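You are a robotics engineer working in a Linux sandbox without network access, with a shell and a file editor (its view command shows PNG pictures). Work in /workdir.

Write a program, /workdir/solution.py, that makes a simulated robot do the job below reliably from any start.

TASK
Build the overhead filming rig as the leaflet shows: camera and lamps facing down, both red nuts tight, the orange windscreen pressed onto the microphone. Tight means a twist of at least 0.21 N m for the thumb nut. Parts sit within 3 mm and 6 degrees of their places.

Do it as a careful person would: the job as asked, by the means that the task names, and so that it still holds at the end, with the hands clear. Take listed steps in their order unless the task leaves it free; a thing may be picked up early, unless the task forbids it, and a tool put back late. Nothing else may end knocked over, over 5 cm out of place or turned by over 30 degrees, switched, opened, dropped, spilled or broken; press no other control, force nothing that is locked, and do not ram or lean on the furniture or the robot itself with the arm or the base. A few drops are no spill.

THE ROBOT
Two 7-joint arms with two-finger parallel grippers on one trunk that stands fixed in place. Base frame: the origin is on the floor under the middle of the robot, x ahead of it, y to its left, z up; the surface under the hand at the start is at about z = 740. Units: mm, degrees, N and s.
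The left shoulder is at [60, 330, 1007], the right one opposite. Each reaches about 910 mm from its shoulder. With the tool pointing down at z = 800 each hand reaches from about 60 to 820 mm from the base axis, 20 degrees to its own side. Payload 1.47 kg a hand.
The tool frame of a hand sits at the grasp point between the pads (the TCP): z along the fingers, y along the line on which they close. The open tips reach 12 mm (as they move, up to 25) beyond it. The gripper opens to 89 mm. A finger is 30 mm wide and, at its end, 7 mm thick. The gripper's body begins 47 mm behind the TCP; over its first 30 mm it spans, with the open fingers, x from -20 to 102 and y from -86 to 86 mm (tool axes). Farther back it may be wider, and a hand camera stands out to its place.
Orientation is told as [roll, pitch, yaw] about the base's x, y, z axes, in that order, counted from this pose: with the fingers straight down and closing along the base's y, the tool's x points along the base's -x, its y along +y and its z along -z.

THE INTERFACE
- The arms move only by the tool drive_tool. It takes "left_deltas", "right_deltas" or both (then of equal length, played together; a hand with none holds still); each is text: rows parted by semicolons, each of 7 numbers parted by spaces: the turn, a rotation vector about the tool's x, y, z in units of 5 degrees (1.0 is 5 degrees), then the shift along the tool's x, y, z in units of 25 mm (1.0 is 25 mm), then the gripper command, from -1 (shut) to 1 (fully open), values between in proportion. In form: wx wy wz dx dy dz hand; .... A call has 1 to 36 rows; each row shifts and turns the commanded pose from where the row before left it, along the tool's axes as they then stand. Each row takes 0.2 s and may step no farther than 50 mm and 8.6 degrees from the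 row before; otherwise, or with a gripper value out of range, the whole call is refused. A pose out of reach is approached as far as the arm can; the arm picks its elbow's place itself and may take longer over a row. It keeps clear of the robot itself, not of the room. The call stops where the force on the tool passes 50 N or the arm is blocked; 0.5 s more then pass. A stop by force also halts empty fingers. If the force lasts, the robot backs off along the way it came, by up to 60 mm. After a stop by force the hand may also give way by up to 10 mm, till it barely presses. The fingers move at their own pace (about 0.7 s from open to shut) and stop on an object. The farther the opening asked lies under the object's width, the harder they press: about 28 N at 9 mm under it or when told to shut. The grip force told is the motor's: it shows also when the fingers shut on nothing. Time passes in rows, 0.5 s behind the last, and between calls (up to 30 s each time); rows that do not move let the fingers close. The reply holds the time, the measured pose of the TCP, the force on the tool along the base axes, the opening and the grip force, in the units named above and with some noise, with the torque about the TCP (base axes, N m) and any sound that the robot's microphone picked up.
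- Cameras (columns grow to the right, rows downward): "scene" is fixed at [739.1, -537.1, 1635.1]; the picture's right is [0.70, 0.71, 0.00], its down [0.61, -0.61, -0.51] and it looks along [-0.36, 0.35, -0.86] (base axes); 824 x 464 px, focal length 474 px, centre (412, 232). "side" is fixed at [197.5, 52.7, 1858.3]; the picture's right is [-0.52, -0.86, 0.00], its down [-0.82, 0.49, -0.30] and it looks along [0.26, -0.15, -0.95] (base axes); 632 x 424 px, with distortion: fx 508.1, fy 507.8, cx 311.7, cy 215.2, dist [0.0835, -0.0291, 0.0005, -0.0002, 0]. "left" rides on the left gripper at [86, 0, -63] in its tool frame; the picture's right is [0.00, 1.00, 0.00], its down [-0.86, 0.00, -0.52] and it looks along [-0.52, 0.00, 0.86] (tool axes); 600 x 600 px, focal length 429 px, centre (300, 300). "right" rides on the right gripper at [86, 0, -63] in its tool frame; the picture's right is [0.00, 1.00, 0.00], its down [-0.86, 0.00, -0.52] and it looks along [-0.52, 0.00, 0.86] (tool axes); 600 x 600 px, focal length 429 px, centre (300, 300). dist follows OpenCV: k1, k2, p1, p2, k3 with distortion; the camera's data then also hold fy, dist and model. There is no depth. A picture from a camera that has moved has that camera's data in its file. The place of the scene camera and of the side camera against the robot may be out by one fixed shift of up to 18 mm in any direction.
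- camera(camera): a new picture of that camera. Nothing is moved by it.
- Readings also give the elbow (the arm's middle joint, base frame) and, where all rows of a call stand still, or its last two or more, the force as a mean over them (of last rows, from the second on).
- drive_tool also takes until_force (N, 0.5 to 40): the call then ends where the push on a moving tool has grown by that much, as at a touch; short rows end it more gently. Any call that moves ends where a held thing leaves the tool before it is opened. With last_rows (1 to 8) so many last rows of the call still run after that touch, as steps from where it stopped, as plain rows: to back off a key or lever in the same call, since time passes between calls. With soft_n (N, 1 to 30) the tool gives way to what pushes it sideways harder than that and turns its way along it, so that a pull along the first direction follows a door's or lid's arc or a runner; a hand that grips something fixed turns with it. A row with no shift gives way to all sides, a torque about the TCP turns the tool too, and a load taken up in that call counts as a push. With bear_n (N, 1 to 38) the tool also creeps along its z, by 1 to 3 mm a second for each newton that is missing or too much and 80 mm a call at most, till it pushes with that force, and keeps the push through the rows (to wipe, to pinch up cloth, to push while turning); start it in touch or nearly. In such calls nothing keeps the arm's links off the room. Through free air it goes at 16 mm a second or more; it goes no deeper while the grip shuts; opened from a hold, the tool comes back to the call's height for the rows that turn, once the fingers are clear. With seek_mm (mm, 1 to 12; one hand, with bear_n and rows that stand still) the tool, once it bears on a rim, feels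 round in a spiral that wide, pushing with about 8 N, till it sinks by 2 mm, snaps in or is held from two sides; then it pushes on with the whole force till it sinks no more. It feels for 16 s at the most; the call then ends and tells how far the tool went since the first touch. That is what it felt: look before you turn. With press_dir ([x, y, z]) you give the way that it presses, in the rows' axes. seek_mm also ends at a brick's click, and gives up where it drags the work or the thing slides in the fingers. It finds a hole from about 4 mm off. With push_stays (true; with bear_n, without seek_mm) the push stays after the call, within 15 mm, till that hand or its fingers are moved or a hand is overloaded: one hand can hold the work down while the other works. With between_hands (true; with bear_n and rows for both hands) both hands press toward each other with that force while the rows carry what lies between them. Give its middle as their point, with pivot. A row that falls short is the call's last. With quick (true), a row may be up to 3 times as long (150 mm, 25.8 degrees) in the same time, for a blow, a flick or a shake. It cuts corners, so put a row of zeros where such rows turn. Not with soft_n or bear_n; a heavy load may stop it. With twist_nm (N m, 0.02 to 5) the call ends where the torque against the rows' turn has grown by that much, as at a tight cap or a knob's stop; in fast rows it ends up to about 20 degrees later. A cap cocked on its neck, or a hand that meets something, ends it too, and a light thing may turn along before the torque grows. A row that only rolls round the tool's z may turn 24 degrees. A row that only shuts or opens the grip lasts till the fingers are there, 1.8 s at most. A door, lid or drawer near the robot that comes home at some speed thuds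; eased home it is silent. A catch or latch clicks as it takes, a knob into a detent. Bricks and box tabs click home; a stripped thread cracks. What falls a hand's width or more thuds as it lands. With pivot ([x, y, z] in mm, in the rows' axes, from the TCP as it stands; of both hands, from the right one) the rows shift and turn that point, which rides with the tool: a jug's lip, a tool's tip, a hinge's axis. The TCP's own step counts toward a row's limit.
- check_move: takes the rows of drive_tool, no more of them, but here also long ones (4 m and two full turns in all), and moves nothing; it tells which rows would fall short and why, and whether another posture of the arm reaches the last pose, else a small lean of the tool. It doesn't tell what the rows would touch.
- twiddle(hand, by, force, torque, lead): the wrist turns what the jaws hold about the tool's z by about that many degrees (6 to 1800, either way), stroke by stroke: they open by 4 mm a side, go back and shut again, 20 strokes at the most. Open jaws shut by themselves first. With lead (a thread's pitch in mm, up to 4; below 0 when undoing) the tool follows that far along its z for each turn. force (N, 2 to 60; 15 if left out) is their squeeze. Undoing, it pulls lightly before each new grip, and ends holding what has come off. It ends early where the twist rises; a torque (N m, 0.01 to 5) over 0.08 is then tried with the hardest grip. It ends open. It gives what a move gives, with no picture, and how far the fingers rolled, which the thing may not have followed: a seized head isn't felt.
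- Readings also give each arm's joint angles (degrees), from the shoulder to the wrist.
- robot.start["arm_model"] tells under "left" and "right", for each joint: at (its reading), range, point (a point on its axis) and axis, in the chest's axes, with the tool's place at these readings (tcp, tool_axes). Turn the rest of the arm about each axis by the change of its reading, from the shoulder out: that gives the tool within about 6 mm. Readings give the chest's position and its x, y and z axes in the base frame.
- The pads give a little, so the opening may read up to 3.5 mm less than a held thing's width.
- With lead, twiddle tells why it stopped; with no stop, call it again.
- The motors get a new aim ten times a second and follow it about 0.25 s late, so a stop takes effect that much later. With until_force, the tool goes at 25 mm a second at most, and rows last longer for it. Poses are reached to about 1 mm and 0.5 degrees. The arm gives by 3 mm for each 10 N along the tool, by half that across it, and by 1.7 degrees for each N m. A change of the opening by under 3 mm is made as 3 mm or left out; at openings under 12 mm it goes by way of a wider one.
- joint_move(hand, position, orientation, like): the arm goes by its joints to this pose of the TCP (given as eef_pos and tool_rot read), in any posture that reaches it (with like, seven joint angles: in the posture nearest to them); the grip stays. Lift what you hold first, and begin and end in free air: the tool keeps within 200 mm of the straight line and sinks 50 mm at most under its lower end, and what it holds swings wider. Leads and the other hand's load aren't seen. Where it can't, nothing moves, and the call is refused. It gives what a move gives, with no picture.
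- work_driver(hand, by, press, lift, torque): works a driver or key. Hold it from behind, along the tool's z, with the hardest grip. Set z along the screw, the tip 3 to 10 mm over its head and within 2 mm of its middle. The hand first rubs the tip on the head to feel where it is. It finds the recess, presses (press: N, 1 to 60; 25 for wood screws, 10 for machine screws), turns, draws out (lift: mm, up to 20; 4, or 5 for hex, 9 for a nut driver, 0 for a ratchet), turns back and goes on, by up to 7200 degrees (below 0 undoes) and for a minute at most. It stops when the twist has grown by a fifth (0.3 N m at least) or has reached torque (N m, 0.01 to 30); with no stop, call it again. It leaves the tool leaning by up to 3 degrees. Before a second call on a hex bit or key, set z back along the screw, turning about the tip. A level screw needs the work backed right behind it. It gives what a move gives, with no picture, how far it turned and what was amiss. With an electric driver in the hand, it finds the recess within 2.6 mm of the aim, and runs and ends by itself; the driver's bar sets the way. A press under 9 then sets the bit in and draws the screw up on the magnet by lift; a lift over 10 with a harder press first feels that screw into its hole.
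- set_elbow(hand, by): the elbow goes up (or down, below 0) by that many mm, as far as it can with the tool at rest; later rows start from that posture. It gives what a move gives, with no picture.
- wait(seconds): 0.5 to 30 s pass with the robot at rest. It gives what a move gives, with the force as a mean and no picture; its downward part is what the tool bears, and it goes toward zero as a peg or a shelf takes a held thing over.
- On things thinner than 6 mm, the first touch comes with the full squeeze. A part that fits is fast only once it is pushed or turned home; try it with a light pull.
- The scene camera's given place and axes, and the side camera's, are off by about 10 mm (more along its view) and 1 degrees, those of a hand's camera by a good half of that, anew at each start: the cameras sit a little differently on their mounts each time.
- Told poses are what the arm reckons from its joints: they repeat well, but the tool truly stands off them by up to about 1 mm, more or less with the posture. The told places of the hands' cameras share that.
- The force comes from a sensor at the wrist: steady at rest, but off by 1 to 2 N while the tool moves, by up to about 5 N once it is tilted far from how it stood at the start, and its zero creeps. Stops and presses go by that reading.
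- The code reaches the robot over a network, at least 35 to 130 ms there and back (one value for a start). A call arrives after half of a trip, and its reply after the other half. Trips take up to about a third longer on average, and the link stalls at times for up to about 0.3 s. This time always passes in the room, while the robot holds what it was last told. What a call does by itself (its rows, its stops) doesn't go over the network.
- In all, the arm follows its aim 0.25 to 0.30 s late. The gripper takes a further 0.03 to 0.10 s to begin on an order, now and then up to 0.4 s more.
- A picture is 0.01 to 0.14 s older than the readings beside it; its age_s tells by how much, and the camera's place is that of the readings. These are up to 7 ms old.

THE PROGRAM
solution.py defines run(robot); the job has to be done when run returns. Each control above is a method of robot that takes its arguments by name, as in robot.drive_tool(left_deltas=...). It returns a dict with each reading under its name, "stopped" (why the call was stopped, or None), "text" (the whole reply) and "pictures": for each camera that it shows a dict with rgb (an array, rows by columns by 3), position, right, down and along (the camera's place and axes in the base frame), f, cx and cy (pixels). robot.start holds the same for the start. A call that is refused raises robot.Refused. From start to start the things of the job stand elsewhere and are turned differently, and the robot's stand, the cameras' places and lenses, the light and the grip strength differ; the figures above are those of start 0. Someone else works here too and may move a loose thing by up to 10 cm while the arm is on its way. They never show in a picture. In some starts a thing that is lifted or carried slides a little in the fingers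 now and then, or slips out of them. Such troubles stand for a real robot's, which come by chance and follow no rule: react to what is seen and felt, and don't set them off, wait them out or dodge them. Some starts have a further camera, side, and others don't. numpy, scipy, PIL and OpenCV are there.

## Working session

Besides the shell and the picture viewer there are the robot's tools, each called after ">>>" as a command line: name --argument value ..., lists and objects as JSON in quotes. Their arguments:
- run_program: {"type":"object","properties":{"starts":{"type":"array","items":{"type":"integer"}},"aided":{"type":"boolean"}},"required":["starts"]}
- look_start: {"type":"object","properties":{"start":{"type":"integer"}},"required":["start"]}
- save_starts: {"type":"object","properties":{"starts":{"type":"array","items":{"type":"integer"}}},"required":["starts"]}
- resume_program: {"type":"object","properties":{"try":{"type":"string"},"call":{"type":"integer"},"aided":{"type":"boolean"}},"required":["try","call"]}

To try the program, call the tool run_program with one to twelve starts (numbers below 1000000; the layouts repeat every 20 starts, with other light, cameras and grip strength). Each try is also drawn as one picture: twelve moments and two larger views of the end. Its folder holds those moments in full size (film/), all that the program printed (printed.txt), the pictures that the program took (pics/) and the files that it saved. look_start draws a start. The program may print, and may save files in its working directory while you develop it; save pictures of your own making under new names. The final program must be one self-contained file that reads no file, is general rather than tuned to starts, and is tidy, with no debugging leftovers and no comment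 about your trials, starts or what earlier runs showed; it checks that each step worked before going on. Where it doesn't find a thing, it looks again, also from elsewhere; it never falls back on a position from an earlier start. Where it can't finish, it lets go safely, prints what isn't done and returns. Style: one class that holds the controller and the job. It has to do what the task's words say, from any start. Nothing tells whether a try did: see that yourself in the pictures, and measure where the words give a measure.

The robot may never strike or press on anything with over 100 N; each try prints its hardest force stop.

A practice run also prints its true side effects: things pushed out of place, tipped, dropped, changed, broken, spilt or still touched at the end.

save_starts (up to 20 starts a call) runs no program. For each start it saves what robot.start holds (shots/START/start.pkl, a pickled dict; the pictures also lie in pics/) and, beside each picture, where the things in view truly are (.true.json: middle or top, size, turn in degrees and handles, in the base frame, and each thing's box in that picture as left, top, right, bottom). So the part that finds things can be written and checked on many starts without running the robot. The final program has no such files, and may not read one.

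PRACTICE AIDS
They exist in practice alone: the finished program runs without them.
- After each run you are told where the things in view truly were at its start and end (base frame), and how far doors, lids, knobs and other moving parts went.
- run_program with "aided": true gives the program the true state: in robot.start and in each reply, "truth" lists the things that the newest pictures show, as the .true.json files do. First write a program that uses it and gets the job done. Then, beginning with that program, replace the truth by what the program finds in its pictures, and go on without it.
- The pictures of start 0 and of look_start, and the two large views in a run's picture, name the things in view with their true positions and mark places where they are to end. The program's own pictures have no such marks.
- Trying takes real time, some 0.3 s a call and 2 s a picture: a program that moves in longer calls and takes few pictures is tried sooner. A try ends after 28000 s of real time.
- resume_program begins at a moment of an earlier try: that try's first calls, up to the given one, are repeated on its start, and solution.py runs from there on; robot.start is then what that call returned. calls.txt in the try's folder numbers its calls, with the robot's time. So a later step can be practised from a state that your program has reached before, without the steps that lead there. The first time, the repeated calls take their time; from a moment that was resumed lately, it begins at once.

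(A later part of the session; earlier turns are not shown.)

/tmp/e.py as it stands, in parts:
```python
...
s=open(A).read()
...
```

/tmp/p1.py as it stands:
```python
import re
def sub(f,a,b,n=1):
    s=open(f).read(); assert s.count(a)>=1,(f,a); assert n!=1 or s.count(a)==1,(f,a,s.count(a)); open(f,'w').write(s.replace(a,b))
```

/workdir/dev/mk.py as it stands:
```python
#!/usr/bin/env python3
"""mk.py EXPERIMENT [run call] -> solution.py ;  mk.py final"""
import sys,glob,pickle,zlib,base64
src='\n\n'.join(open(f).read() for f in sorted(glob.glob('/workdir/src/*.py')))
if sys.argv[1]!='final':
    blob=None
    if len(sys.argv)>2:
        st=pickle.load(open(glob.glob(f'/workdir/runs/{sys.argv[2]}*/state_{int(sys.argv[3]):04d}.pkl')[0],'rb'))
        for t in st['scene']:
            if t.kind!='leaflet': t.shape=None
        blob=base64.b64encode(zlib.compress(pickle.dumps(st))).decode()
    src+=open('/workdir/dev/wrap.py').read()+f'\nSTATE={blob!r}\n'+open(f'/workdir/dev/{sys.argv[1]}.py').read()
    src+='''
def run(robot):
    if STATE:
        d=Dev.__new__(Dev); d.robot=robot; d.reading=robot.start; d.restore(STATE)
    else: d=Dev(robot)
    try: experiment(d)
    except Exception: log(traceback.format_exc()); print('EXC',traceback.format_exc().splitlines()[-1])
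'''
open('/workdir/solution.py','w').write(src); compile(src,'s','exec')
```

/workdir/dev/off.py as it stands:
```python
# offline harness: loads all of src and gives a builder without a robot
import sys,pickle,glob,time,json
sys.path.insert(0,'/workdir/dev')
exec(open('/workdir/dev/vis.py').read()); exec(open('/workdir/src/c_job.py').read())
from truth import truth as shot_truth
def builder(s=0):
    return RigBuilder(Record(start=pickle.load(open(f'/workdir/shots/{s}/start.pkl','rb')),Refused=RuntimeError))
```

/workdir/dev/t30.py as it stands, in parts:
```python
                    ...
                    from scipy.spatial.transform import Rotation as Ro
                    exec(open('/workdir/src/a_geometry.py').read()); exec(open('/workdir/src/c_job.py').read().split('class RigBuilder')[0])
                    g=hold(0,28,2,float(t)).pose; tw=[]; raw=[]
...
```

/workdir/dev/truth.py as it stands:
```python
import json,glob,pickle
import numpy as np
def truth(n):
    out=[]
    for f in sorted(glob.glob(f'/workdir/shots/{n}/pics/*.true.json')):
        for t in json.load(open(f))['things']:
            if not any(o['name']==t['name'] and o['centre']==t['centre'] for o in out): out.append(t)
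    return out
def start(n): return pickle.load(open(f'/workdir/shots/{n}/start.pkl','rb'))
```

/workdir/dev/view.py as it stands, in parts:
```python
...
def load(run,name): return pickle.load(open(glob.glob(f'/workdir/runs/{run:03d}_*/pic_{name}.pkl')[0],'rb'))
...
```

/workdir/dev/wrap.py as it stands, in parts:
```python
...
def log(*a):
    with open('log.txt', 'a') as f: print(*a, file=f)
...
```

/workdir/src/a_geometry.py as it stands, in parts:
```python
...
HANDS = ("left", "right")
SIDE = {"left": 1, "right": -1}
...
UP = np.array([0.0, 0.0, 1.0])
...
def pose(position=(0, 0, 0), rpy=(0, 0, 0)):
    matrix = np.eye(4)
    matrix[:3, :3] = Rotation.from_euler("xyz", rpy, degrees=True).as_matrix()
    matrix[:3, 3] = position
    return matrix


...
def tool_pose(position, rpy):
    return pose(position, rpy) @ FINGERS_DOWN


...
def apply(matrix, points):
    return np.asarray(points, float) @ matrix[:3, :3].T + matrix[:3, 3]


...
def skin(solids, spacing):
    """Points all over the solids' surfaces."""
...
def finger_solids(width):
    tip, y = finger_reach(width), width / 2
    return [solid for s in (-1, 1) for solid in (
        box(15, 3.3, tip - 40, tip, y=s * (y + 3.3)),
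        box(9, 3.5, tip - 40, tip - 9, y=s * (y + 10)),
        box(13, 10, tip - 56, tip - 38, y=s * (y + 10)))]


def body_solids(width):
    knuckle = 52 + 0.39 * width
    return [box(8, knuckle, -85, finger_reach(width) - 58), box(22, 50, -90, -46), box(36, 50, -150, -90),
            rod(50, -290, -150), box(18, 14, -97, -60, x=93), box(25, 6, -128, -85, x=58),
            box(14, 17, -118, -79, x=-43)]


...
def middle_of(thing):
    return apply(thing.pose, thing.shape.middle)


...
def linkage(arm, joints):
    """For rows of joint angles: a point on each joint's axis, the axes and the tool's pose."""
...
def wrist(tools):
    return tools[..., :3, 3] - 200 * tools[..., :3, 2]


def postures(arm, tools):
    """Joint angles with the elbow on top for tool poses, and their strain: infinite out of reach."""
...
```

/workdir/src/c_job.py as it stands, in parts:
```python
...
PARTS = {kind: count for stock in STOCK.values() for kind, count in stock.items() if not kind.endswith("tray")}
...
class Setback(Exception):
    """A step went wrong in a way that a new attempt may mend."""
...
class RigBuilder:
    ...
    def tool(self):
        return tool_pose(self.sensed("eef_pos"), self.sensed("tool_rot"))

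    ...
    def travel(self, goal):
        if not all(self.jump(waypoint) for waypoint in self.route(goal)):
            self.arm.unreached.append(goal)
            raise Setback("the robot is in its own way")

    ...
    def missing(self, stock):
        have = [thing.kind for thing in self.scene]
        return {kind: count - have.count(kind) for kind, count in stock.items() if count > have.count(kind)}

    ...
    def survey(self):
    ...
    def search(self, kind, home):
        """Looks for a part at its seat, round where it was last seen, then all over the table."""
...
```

>>> resume_program --try "041_start309" --call 244 --aided true

```text
start 309: the program ran to its end; ended at 828 s after 252 calls; force stops 0; side effects: none; picture: runs/044_start309/film.png
truly, at the start (base frame, mm): filming plate middle [444.0, 19.0, 764.0], turned -88.0 degrees; camera bridge middle [467.0, 441.0, 762.0], turned -157.0 degrees; square post middle [525.0, 301.0, 833.0], turned -92.0 degrees; lamp diffuser middle [403.0, -218.0, 756.0], turned -90.0 degrees; puck lamp middle [508.0, -218.0, 764.0], turned -90.0 degrees; square post middle [522.0, 236.0, 833.0], turned -92.0 degrees; lamp diffuser middle [403.0, -293.0, 756.0], turned -90.0 degrees; puck lamp middle [508.0, -293.0, 764.0], turned -90.0 degrees; video camera middle [303.0, -238.0, 765.0], turned -90.0 degrees; camera battery middle [303.0, -353.0, 759.0], turned -90.0 degrees; sound recorder middle [456.0, -368.0, 770.0], turned 0.0 degrees; microphone middle [432.0, 240.0, 784.0], turned -92.0 degrees; thumb nut middle [300.0, 315.0, 752.0], turned -92.0 degrees; thumb nut middle [298.0, 247.0, 752.0], turned -92.0 degrees; microphone windscreen middle [385.0, 307.0, 761.0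], turned -92.0 degrees; camera tray middle [408.0, -293.0, 748.0], turned -90.0 degrees
truly, at the end (base frame, mm): filming plate middle [444.0, 19.0, 764.0], turned -88.0 degrees; camera bridge middle [469.0, 20.0, 924.0], turned -88.0 degrees; square post middle [465.0, 145.0, 845.0], turned -90.0 degrees; lamp diffuser middle [403.0, -218.0, 756.0], turned -90.0 degrees; puck lamp middle [508.0, -218.0, 764.0], turned -90.0 degrees; square post middle [472.0, -105.0, 845.0], turned -89.0 degrees; lamp diffuser middle [403.0, -293.0, 756.0], turned -90.0 degrees; puck lamp middle [508.0, -293.0, 764.0], turned -90.0 degrees; video camera middle [303.0, -238.0, 765.0], turned -90.0 degrees; camera battery middle [303.0, -353.0, 759.0], turned -90.0 degrees; sound recorder middle [371.0, 112.0, 782.0], turned 91.0 degrees; microphone middle [376.0, -83.0, 796.0], turned -26.0 degrees; thumb nut middle [465.0, 145.0, 932.0], turned 28.0 degrees; thumb nut middle [472.0, -105.0, 932.0], turned -65.0 degrees; microphone windscreen middle [376.0, -83.0, 836.0], turned -151.0 degrees; frame tray middle [416.0, 326.0, 754.0], turned -93.0 degrees
Trying again, as the robot is in its own way.
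Trying again, as the robot is in its own way.
Trying again, as the robot is in its own way.
```

```bash
cd /workdir; grep -E "^(RIGHT|PLAN|SETBACK|EXAM|REFUSED|WRING|SHORT|END)|out of reach" runs/044_start309/log.txt | sed 's/ F\[.*J\[/ J[/' | cut -c1-300; grep -A2 "#143 " runs/041_start316/log.txt | cut -c1-400;  grep -A2 "#367 " runs/033_start121/log.txt | cut -c1-400; cat /tmp/t23_033.txt
```

```text
PLAN nut None 0.3s
RIGHT nut r w29/41 g1.0 60>-30 lean 180>90 at [ 464.  -351.9  759.2] 3s
REFUSED joint_move it found no way there; nothing moved
  #251 t405.9 r drive6  p[219.2, 217.4, 1009.2] [-15.9, 33.3, 142.0] e[-23.6 -17.8  59.9] J[86, 20, 1, 89, -37, 79, 131] right hand out of reach, approached as far as the arm can: row 2 (row 2: the arm would meet the other arm; short by 6.0 mm and 1.0 degrees)
SETBACK the robot is in its own way
PLAN nut None 0.3s
RIGHT nut r w29/41 g1.4 52>-38 lean 180>90 at [ 464.  -351.9  759.2] 3s
REFUSED joint_move it found no way there; nothing moved
  #254 t413.1 r drive6  p[223.0, 219.0, 1008.1] [-16.2, 34.0, 142.4] e[-58.4 -23.9  36.2] J[86, 20, 1, 89, -38, 79, 130] right hand out of reach, approached as far as the arm can: row 2 (row 2: the arm would meet the other arm; short by 13.0 mm and 3.0 degrees)
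SETBACK the robot is in its own way
PLAN nut None 0.3s
RIGHT nut r w29/41 g0.8 23>23 lean 180>180 at [456.  302.  761.9] 13s
REFUSED joint_move it found no way there; nothing moved
  #258 t431.6 r drive6  p[216.7, 222.4, 954.3] [6.0, 24.1, 179.7] e[ 4.2 -4.3 37.7] J[78, 23, 6, 91, -28, 72, 96] right hand out of reach, approached as far as the arm can: row 2 (row 2: the arm would meet the other arm; short by 8.0 mm and 5.0 degrees)
SETBACK the robot is in its own way
PLAN nut None 0.3s
RIGHT nut r w29/41 g0.8 23>23 lean 180>180 at [456.  302.  761.9] 11s
EXAM 299 nut [456.3 302.5 744.9] True [0.75, 0.75] vs truth [-0.3  0.2  0.6] tilt 0/0 8s
PLAN nut ('left', 'w', 28, 'tilt', 0) 0.8s
SHORT nut -0.2
WRING 0.39 in 4
WRING 0.35 in 4
PLAN nut ('right', 'w', 28, 'tilt', 0) 1.0s
SHORT nut -0.7
WRING 0.32 in 18
WRING 0.34 in 5
END
  #143 t232.9 l joint  p[525.4, -47.6, 968.4] [-0.5, -0.6, -176.4] e[ 4.6 11.4 -0. ] F[-0.2, -1.0, -0.5] T[0.08, 0.02, 0.0] w0.0 J[38, 26, 0, 81, 0, 73, 42] stopped (left hand): the held thing left the tool; the commanded pose is now the measured one
DROP the post slipped in the fingers held for 6.0 s
SETBACK the post slipped in the fingers
  #367 t551.1 l joint  p[550.4, 182.0, 1028.1] [0.0, 0.0, 91.9] e[ 10.6  22.1 -11.1] F[0.5, -1.5, -0.1] T[0.17, 0.11, -0.01] w0.0 J[15, 6, 1, 99, 0, 74, -71] stopped (left hand): the held thing left the tool; the commanded pose is now the measured one
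DROP the bridge slipped in the fingers held for 5.9 s
SETBACK the bridge slipped in the fingers
167
112:104mic 0.84 | 112:249pos 0.73 | 112:320bri 0.77 | 112:407nut 0.71 | 112:565nut 0.62 | 112:604nut 0.73 | 112:650nut MISS | 112:663nut 0.65 | 112:858dif 0.82 | 112:933dif 0.80 | 112:1004lam 0.69 | 112:1072lam 0.73 | 112:1168bat 0.83 | 112:1207bat 0.74 | 112:1247bat 0.71 | 113:113rec 0.69 | 113:182win 0.67 | 113:302bri 0.77 | 113:486nut 0.65 | 113:761cam 0.74 | 114:89mic 0.73 | 114:184win 0.74 | 114:264pos 0.76 | 114:342pos 0.73 | 114:411bri 0.85 | 114:530nut 0.81 | 114:1249nut MISS | 114:1337nut MISS | 114:1376nut MISS | 114:1392nut MISS | 114:1466nut MISS | 115:177pos 0.74 | 115:255pos 0.78 | 115:444nut 0.81 | 115:486nut 0.78 | 115:643dif 0.75 | 115:680dif 0.81 | 115:748dif 0.82 | 115:786dif 0.81 | 115:855lam 0.76 | 115:949cam 0.72 | 116:87mic 0.66 | 116:181win 0.64 | 116:253pos 0.54 | 116:332pos 0.75 | 116:417nut 0.71 | 116:551nut 0.71 | 116:741dif 0.89 | 116:811dif 0.90 | 116:886lam 0.73 | 116:924lam 0.80 | 117:165pos MISS | 117:178pos 0.68 | 117:301nut 0.74 | 117:452nut 0.76 | 117:490nut 0.61 | 117:529nut 0.79 | 117:746lam 0.77 | 117:814cam 0.72 | 118:165pos 0.65 | 118:244pos 0.68 | 118:629dif 0.90 | 118:697dif 0.90 | 118:764lam 0.80 | 118:848lam 0.77 | 118:884lam 0.73 | 118:922lam 0.72 | 118:990cam 0.75 | 118:1061bat 0.86 | 118:1100bat 0.85 | 119:113rec 0.66 | 119:199win 0.71 | 119:280pos 0.78 | 119:405nut 0.57 | 119:444nut 0.69 | 119:485nut 0.77 | 119:757dif 0.86 | 119:798dif 0.85 | 119:952bat 0.69 | 119:993bat 0.65 | 119:1031bat 0.69 | 119:1068bat 0.74 | 120:90mic 0.67 | 120:184win 0.70 | 120:263pos 0.75 | 120:341pos 0.78 | 120:410bri 0.80 | 120:570nut 0.73 | 120:611nut 0.68 | 120:652nut 0.70 | 120:863lam 0.76 | 120:931lam 0.75 | 120:1027bat 0.87 | 121:87mic 0.67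 | 121:182win 0.79 | 121:285pos 0.81 | 121:353bri 0.84 | 121:404bri 0.72 | 121:460nut 0.77 | 121:755dif 0.87 | 121:823lam 0.73 | 121:891lam 0.77 | 121:962cam 0.67 | 121:1000cam 0.56 | 121:1039cam 0.68 | 122:96mic 0.66 | 122:164rec 0.59 | 122:204rec MISS | 122:227rec MISS | 122:240rec MISS | 122:253rec MISS | 122:266rec MISS | 122:290rec MISS | 122:317rec MISS | 122:330rec MISS | 122:354rec MISS | 122:380rec MISS | 122:393rec MISS | 122:417rec MISS | 122:431rec 0.54 BAD d0 l180 | 122:470rec 0.64 | 122:508rec 0.62 | 122:614pos 0.78 | 122:708bri 0.80 | 122:780nut 0.76 | 122:957nut 0.78 | 122:1248dif 0.76 | 122:1344lam 0.60 | 122:1412lam 0.68 | 122:1481cam 0.59 | 122:1550bat 0.74 | 122:1591bat 0.78 | 122:1632bat 0.81 | 122:1673bat 0.75 | 122:1713bat 0.64 | 126:88mic 0.70 | 126:184win 0.76 | 126:288pos 0.74 | 126:386nut 0.73 | 126:666dif 0.88 | 126:736dif 0.90 | 126:804lam 0.72 | 126:872lam 0.78 | 126:940cam 0.71 | 126:1010bat 0.78 | 126:1049bat 0.71 | 126:1090bat 0.73 | 126:1127bat 0.66 | 126:1164bat 0.70 | 126:1202bat 0.65 | 126:1241bat 0.81
```

```bash
cd /workdir; cat > dev/t36.py <<'EOF'
exec(open('/workdir/dev/off.py').read())
import re
B=builder(309)
def gaps(hand,tool,J,w):
    arm=B.arms[hand]; o=B.arms[HANDS[arm.side>0]]
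    P=linkage(o,postures(o,[o.rest])[0])[0][0]
    segs={'col':(o.shoulder*[1,1,0]+700*UP,o.shoulder),'upper':(P[1],P[3]),'fore':(P[3],P[5]),'hand':(P[5],o.rest[:3,3])}
    Q=linkage(arm,np.array([J],float))[0][0]
    clouds={'body':apply(tool,np.vstack([skin(body_solids(w),14.),skin(finger_solids(w),10.)])),'fore':np.linspace(Q[3],Q[5],12),'axis':np.linspace(Q[5],tool[:3,3],12)}
    return {f'{c}-{s}':round(float(KDTree(np.linspace(*e,30)).query(p)[0].min())) for c,p in clouds.items() for s,e in segs.items()}
rows=[]
for f in glob.glob('/workdir/runs/0[234]*/log.txt'):
    if int(f.split('/')[-2][:3])<27: continue
    for l in open(f):
        m=re.search(r't[\d.]+ ([lr]) (joint|drive)\S* .*?p\[([^]]*)\] \[([^]]*)\].* w([\d.]+) J\[([^]]*)\](.*)',l)
        if not m: continue
        p,r,J=(np.array(eval(m.group(k))) for k in (3,4,6)); hand='left' if m.group(1)=='l' else 'right'
        if SIDE[hand]*p[1]<-120 and p[0]<450 and (m.group(2)=='joint' or 'other arm' in m.group(7)):
            rows.append(('other arm' in m.group(7),m.group(2),hand,p,r,gaps(hand,tool_pose(p,r),J,float(m.group(5)))))
for r in rows:
    if r[0]: print('BLOCKED',r[3],r[4],r[5])
ok=[r for r in rows if not r[0]]; print(len(ok))
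for k in ok[0][5]: print(k,sorted(r[5][k] for r in ok)[:12])
EOF
OMP_NUM_THREADS=1 python3 dev/t36.py | cut -c1-330
```

```text
BLOCKED [ 219.6  217.  1010.2] [-16.   33.2 141.7] {'body-col': 108, 'body-upper': 47, 'body-fore': 69, 'body-hand': 194, 'fore-col': 279, 'fore-upper': 177, 'fore-fore': 180, 'fore-hand': 323, 'axis-col': 188, 'axis-upper': 177, 'axis-fore': 180, 'axis-hand': 261}
BLOCKED [ 220.5  218.3 1008.7] [-15.7  33.7 141.9] {'body-col': 106, 'body-upper': 45, 'body-fore': 69, 'body-hand': 193, 'fore-col': 269, 'fore-upper': 173, 'fore-fore': 180, 'fore-hand': 323, 'axis-col': 186, 'axis-upper': 173, 'axis-fore': 180, 'axis-hand': 260}
BLOCKED [ 220.4  218.2 1008.9] [-15.8  33.6 141.9] {'body-col': 107, 'body-upper': 45, 'body-fore': 69, 'body-hand': 193, 'fore-col': 269, 'fore-upper': 173, 'fore-fore': 180, 'fore-hand': 323, 'axis-col': 186, 'axis-upper': 173, 'axis-fore': 180, 'axis-hand': 260}
BLOCKED [ 221.   218.5 1008.9] [-16.3  33.9 142.1] {'body-col': 107, 'body-upper': 45, 'body-fore': 70, 'body-hand': 193, 'fore-col': 274, 'fore-upper': 177, 'fore-fore': 183, 'fore-hand': 325, 'axis-col': 187, 'axis-upper': 177, 'axis-fore': 183, 'axis-hand': 260}
BLOCKED [ 221.3  218.3 1008.7] [-16.3  33.9 142.1] {'body-col': 107, 'body-upper': 45, 'body-fore': 71, 'body-hand': 193, 'fore-col': 274, 'fore-upper': 177, 'fore-fore': 183, 'fore-hand': 325, 'axis-col': 187, 'axis-upper': 177, 'axis-fore': 183, 'axis-hand': 260}
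BLOCKED [ 219.2  217.4 1009.2] [-15.9  33.3 142. ] {'body-col': 107, 'body-upper': 46, 'body-fore': 69, 'body-hand': 194, 'fore-col': 274, 'fore-upper': 177, 'fore-fore': 183, 'fore-hand': 325, 'axis-col': 187, 'axis-upper': 177, 'axis-fore': 183, 'axis-hand': 261}
BLOCKED [ 223.   219.  1008.1] [-16.2  34.  142.4] {'body-col': 107, 'body-upper': 46, 'body-fore': 71, 'body-hand': 191, 'fore-col': 274, 'fore-upper': 177, 'fore-fore': 183, 'fore-hand': 325, 'axis-col': 188, 'axis-upper': 177, 'axis-fore': 183, 'axis-hand': 259}
BLOCKED [216.7 222.4 954.3] [  6.   24.1 179.7] {'body-col': 97, 'body-upper': 74, 'body-fore': 108, 'body-hand': 182, 'fore-col': 249, 'fore-upper': 189, 'fore-fore': 209, 'fore-hand': 306, 'axis-col': 179, 'axis-upper': 179, 'axis-fore': 209, 'axis-hand': 281}
167
body-col [76, 80, 83, 89, 106, 114, 114, 130, 136, 158, 159, 160]
body-upper [52, 53, 83, 89, 94, 107, 117, 135, 136, 153, 154, 158]
body-fore [63, 63, 65, 94, 95, 108, 115, 115, 115, 117, 117, 120]
body-hand [42, 45, 45, 48, 49, 50, 50, 51, 52, 57, 57, 58]
fore-col [161, 169, 170, 175, 193, 205, 205, 205, 239, 241, 245, 246]
fore-upper [161, 166, 169, 176, 182, 182, 193, 205, 205, 205, 238, 239]
fore-fore [180, 180, 191, 209, 211, 228, 228, 230, 234, 234, 235, 239]
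fore-hand [170, 172, 172, 176, 176, 176, 176, 176, 177, 182, 183, 185]
axis-col [139, 161, 170, 175, 190, 190, 193, 203, 203, 203, 219, 219]
axis-upper [149, 161, 169, 176, 182, 182, 193, 203, 203, 203, 219, 219]
axis-fore [180, 180, 191, 209, 211, 223, 228, 228, 229, 229, 229, 239]
axis-hand [125, 138, 139, 142, 142, 144, 153, 155, 159, 161, 161, 163]
```

```bash
cd /workdir; python3 - <<'EOF'
exec(open('/tmp/p1.py').read())
sub('/workdir/src/c_job.py','''            raise Setback("the robot is in its own way")''','''            raise Setback(f"the {self.arm.hand} arm cannot get its wrist to {wrist(goal).round()}")''')
EOF
python3 dev/mk.py final; awk 'length>120' solution.py; python3 -m pyflakes solution.py 2>&1 | head; cp -r src bak/src_0030; ls runs | grep -E "^03[5-7]" | tr '\n' ' '; python3 -c "
import json;print(json.load(open('/workdir/shots/309/pics/000_scene.true.json')))" | cut -c1-700
```

```text
python3.13: No module named pyflakes
035_start200 035_start201 035_start202 035_start203 035_start204 035_start205 035_start206 035_start207 035_start208 035_start209 036_start210 036_start211 036_start212 036_start213 036_start214 036_start215 036_start216 036_start217 036_start218 036_start219 037_start123401 037_start250006 037_start3017 037_start377714 037_start41003 037_start460012 037_start52010 037_start599902 037_start7018 037_start730015 037_start88019 037_start999997 {'time_s': 0.0, 'things': [{'name': 'filming plate', 'centre': [444.0, 19.0, 764.0], 'size': [300.0, 200.0, 48.0], 'yaw': -88.0, 'tilt': 0, 'foot_top_z': [740.0, 788.0], 'box': [423, 179, 551, 282]}, {'name': 'camera bridge', 'centre': [467.0, 441.0, 762.0], 'size': [286.0, 54.0, 17.0], 'yaw': -157.0, 'tilt': 0, 'foot_top_z': [754.0, 771.0], 'box': [494, 129, 606, 145]}, {'name': 'square post',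 'centre': [525.0, 301.0, 833.0], 'size': [20.0, 20.0, 178.0], 'yaw': -92.0, 'tilt': 0, 'foot_top_z': [744.0, 922.0], 'box': [559, 106, 573, 168]}, {'name': 'lamp diffuser', 'centre': [403.0, -218.0, 756.0], 'size': [42.0, 42.0, 25.0], 'yaw': -90.0, 'tilt': 0, 'foot_top_z': [744.0, 769.0], 'box': [421,
```

>>> save_starts --starts '[200,201,202,203,204,205,206,207,208,209,210,211,212,213,214,215,216,217,218,219]'

```text
shots/200: start.pkl, pics/000_scene.true.json, pics/000_right.true.json, pics/000_left.true.json, pics/000_side.true.json
shots/201: start.pkl, pics/000_scene.true.json, pics/000_right.true.json, pics/000_left.true.json, pics/000_side.true.json
shots/202: start.pkl, pics/000_scene.true.json, pics/000_right.true.json, pics/000_left.true.json, pics/000_side.true.json
shots/203: start.pkl, pics/000_scene.true.json, pics/000_right.true.json, pics/000_left.true.json, pics/000_side.true.json
shots/204: start.pkl, pics/000_scene.true.json, pics/000_right.true.json, pics/000_left.true.json, pics/000_side.true.json
shots/205: start.pkl, pics/000_scene.true.json, pics/000_right.true.json, pics/000_left.true.json, pics/000_side.true.json
shots/206: start.pkl, pics/000_scene.true.json, pics/000_right.true.json, pics/000_left.true.json, pics/000_side.true.json
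shots/207: start.pkl, pics/000_scene.true.json, pics/000_right.true.json, pics/000_left.true.json, pics/000_side.true.json
shots/208: start.pkl, pics/000_scene.true.json, pics/000_right.true.json, pics/000_left.true.json, pics/000_side.true.json
shots/209: start.pkl, pics/000_scene.true.json, pics/000_right.true.json, pics/000_left.true.json, pics/000_side.true.json
shots/210: start.pkl, pics/000_scene.true.json, pics/000_right.true.json, pics/000_left.true.json, pics/000_side.true.json
shots/211: start.pkl, pics/000_scene.true.json, pics/000_right.true.json, pics/000_left.true.json, pics/000_side.true.json
shots/212: start.pkl, pics/000_scene.true.json, pics/000_right.true.json, pics/000_left.true.json, pics/000_side.true.json
shots/213: start.pkl, pics/000_scene.true.json, pics/000_right.true.json, pics/000_left.true.json, pics/000_side.true.json
shots/214: start.pkl, pics/000_scene.true.json, pics/000_right.true.json, pics/000_left.true.json, pics/000_side.true.json
shots/215: start.pkl, pics/000_scene.true.json, pics/000_right.true.json, pics/000_left.true.json, pics/000_side.true.json
shots/216: start.pkl, pics/000_scene.true.json, pics/000_right.true.json, pics/000_left.true.json, pics/000_side.true.json
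shots/217: start.pkl, pics/000_scene.true.json, pics/000_right.true.json, pics/000_left.true.json, pics/000_side.true.json
shots/218: start.pkl, pics/000_scene.true.json, pics/000_right.true.json, pics/000_left.true.json, pics/000_side.true.json
shots/219: start.pkl, pics/000_scene.true.json, pics/000_right.true.json, pics/000_left.true.json, pics/000_side.true.json
```

```bash
cd /workdir; cat > dev/t37.py <<'EOF'
# survey of final-build runs again, with small disturbances, against the truth
exec(open('/workdir/dev/replay.py').read())
from multiprocessing import Pool
cv2.setNumThreads(1)
class Shaky(Replay):
    def pic(s,n,width=88.8):
        v=super().pic(n,width); v.tool=v.tool@pose(s.rng.normal(0,.05,3),s.rng.normal(0,.005,3)); v.camera=v.tool@s.arm.mount; return v
def one(a):
    run,seed=a; s=int(run.split('start')[1]); r=Shaky(run); r.rng=np.random.default_rng(seed)
    T=[t for f in glob.glob(f'/workdir/shots/{s}/pics/*.true.json') for t in json.load(open(f))['things']]
    try: r.survey()
    except Exception as e: return f'{run} {seed} EXC {e!r}'
    out=[]
    for t in r.scene:
        if t.kind in PARTS:
            d=min((np.linalg.norm(middle_of(t)-x['centre']) for x in T if x['name']==NAMES[t.kind]),default=-1)
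            if d>4.5: out.append(f'{t.kind} off {d:.0f}')
    return f'{run} {seed} next {r.queue[0]} missing {r.missing(PARTS)} {out}'
jobs=[(f.split('/')[-1],seed) for seed in range(int(sys.argv[1])) for f in sorted(glob.glob('/workdir/runs/03[56]_*'))]
with Pool(2) as p:
    for o in p.imap(one,jobs): print(o,flush=True)
EOF
(OMP_NUM_THREADS=1 nohup python3 dev/t37.py 2 > /tmp/t37.txt 2>&1 &)
```

```text
(no output)
```

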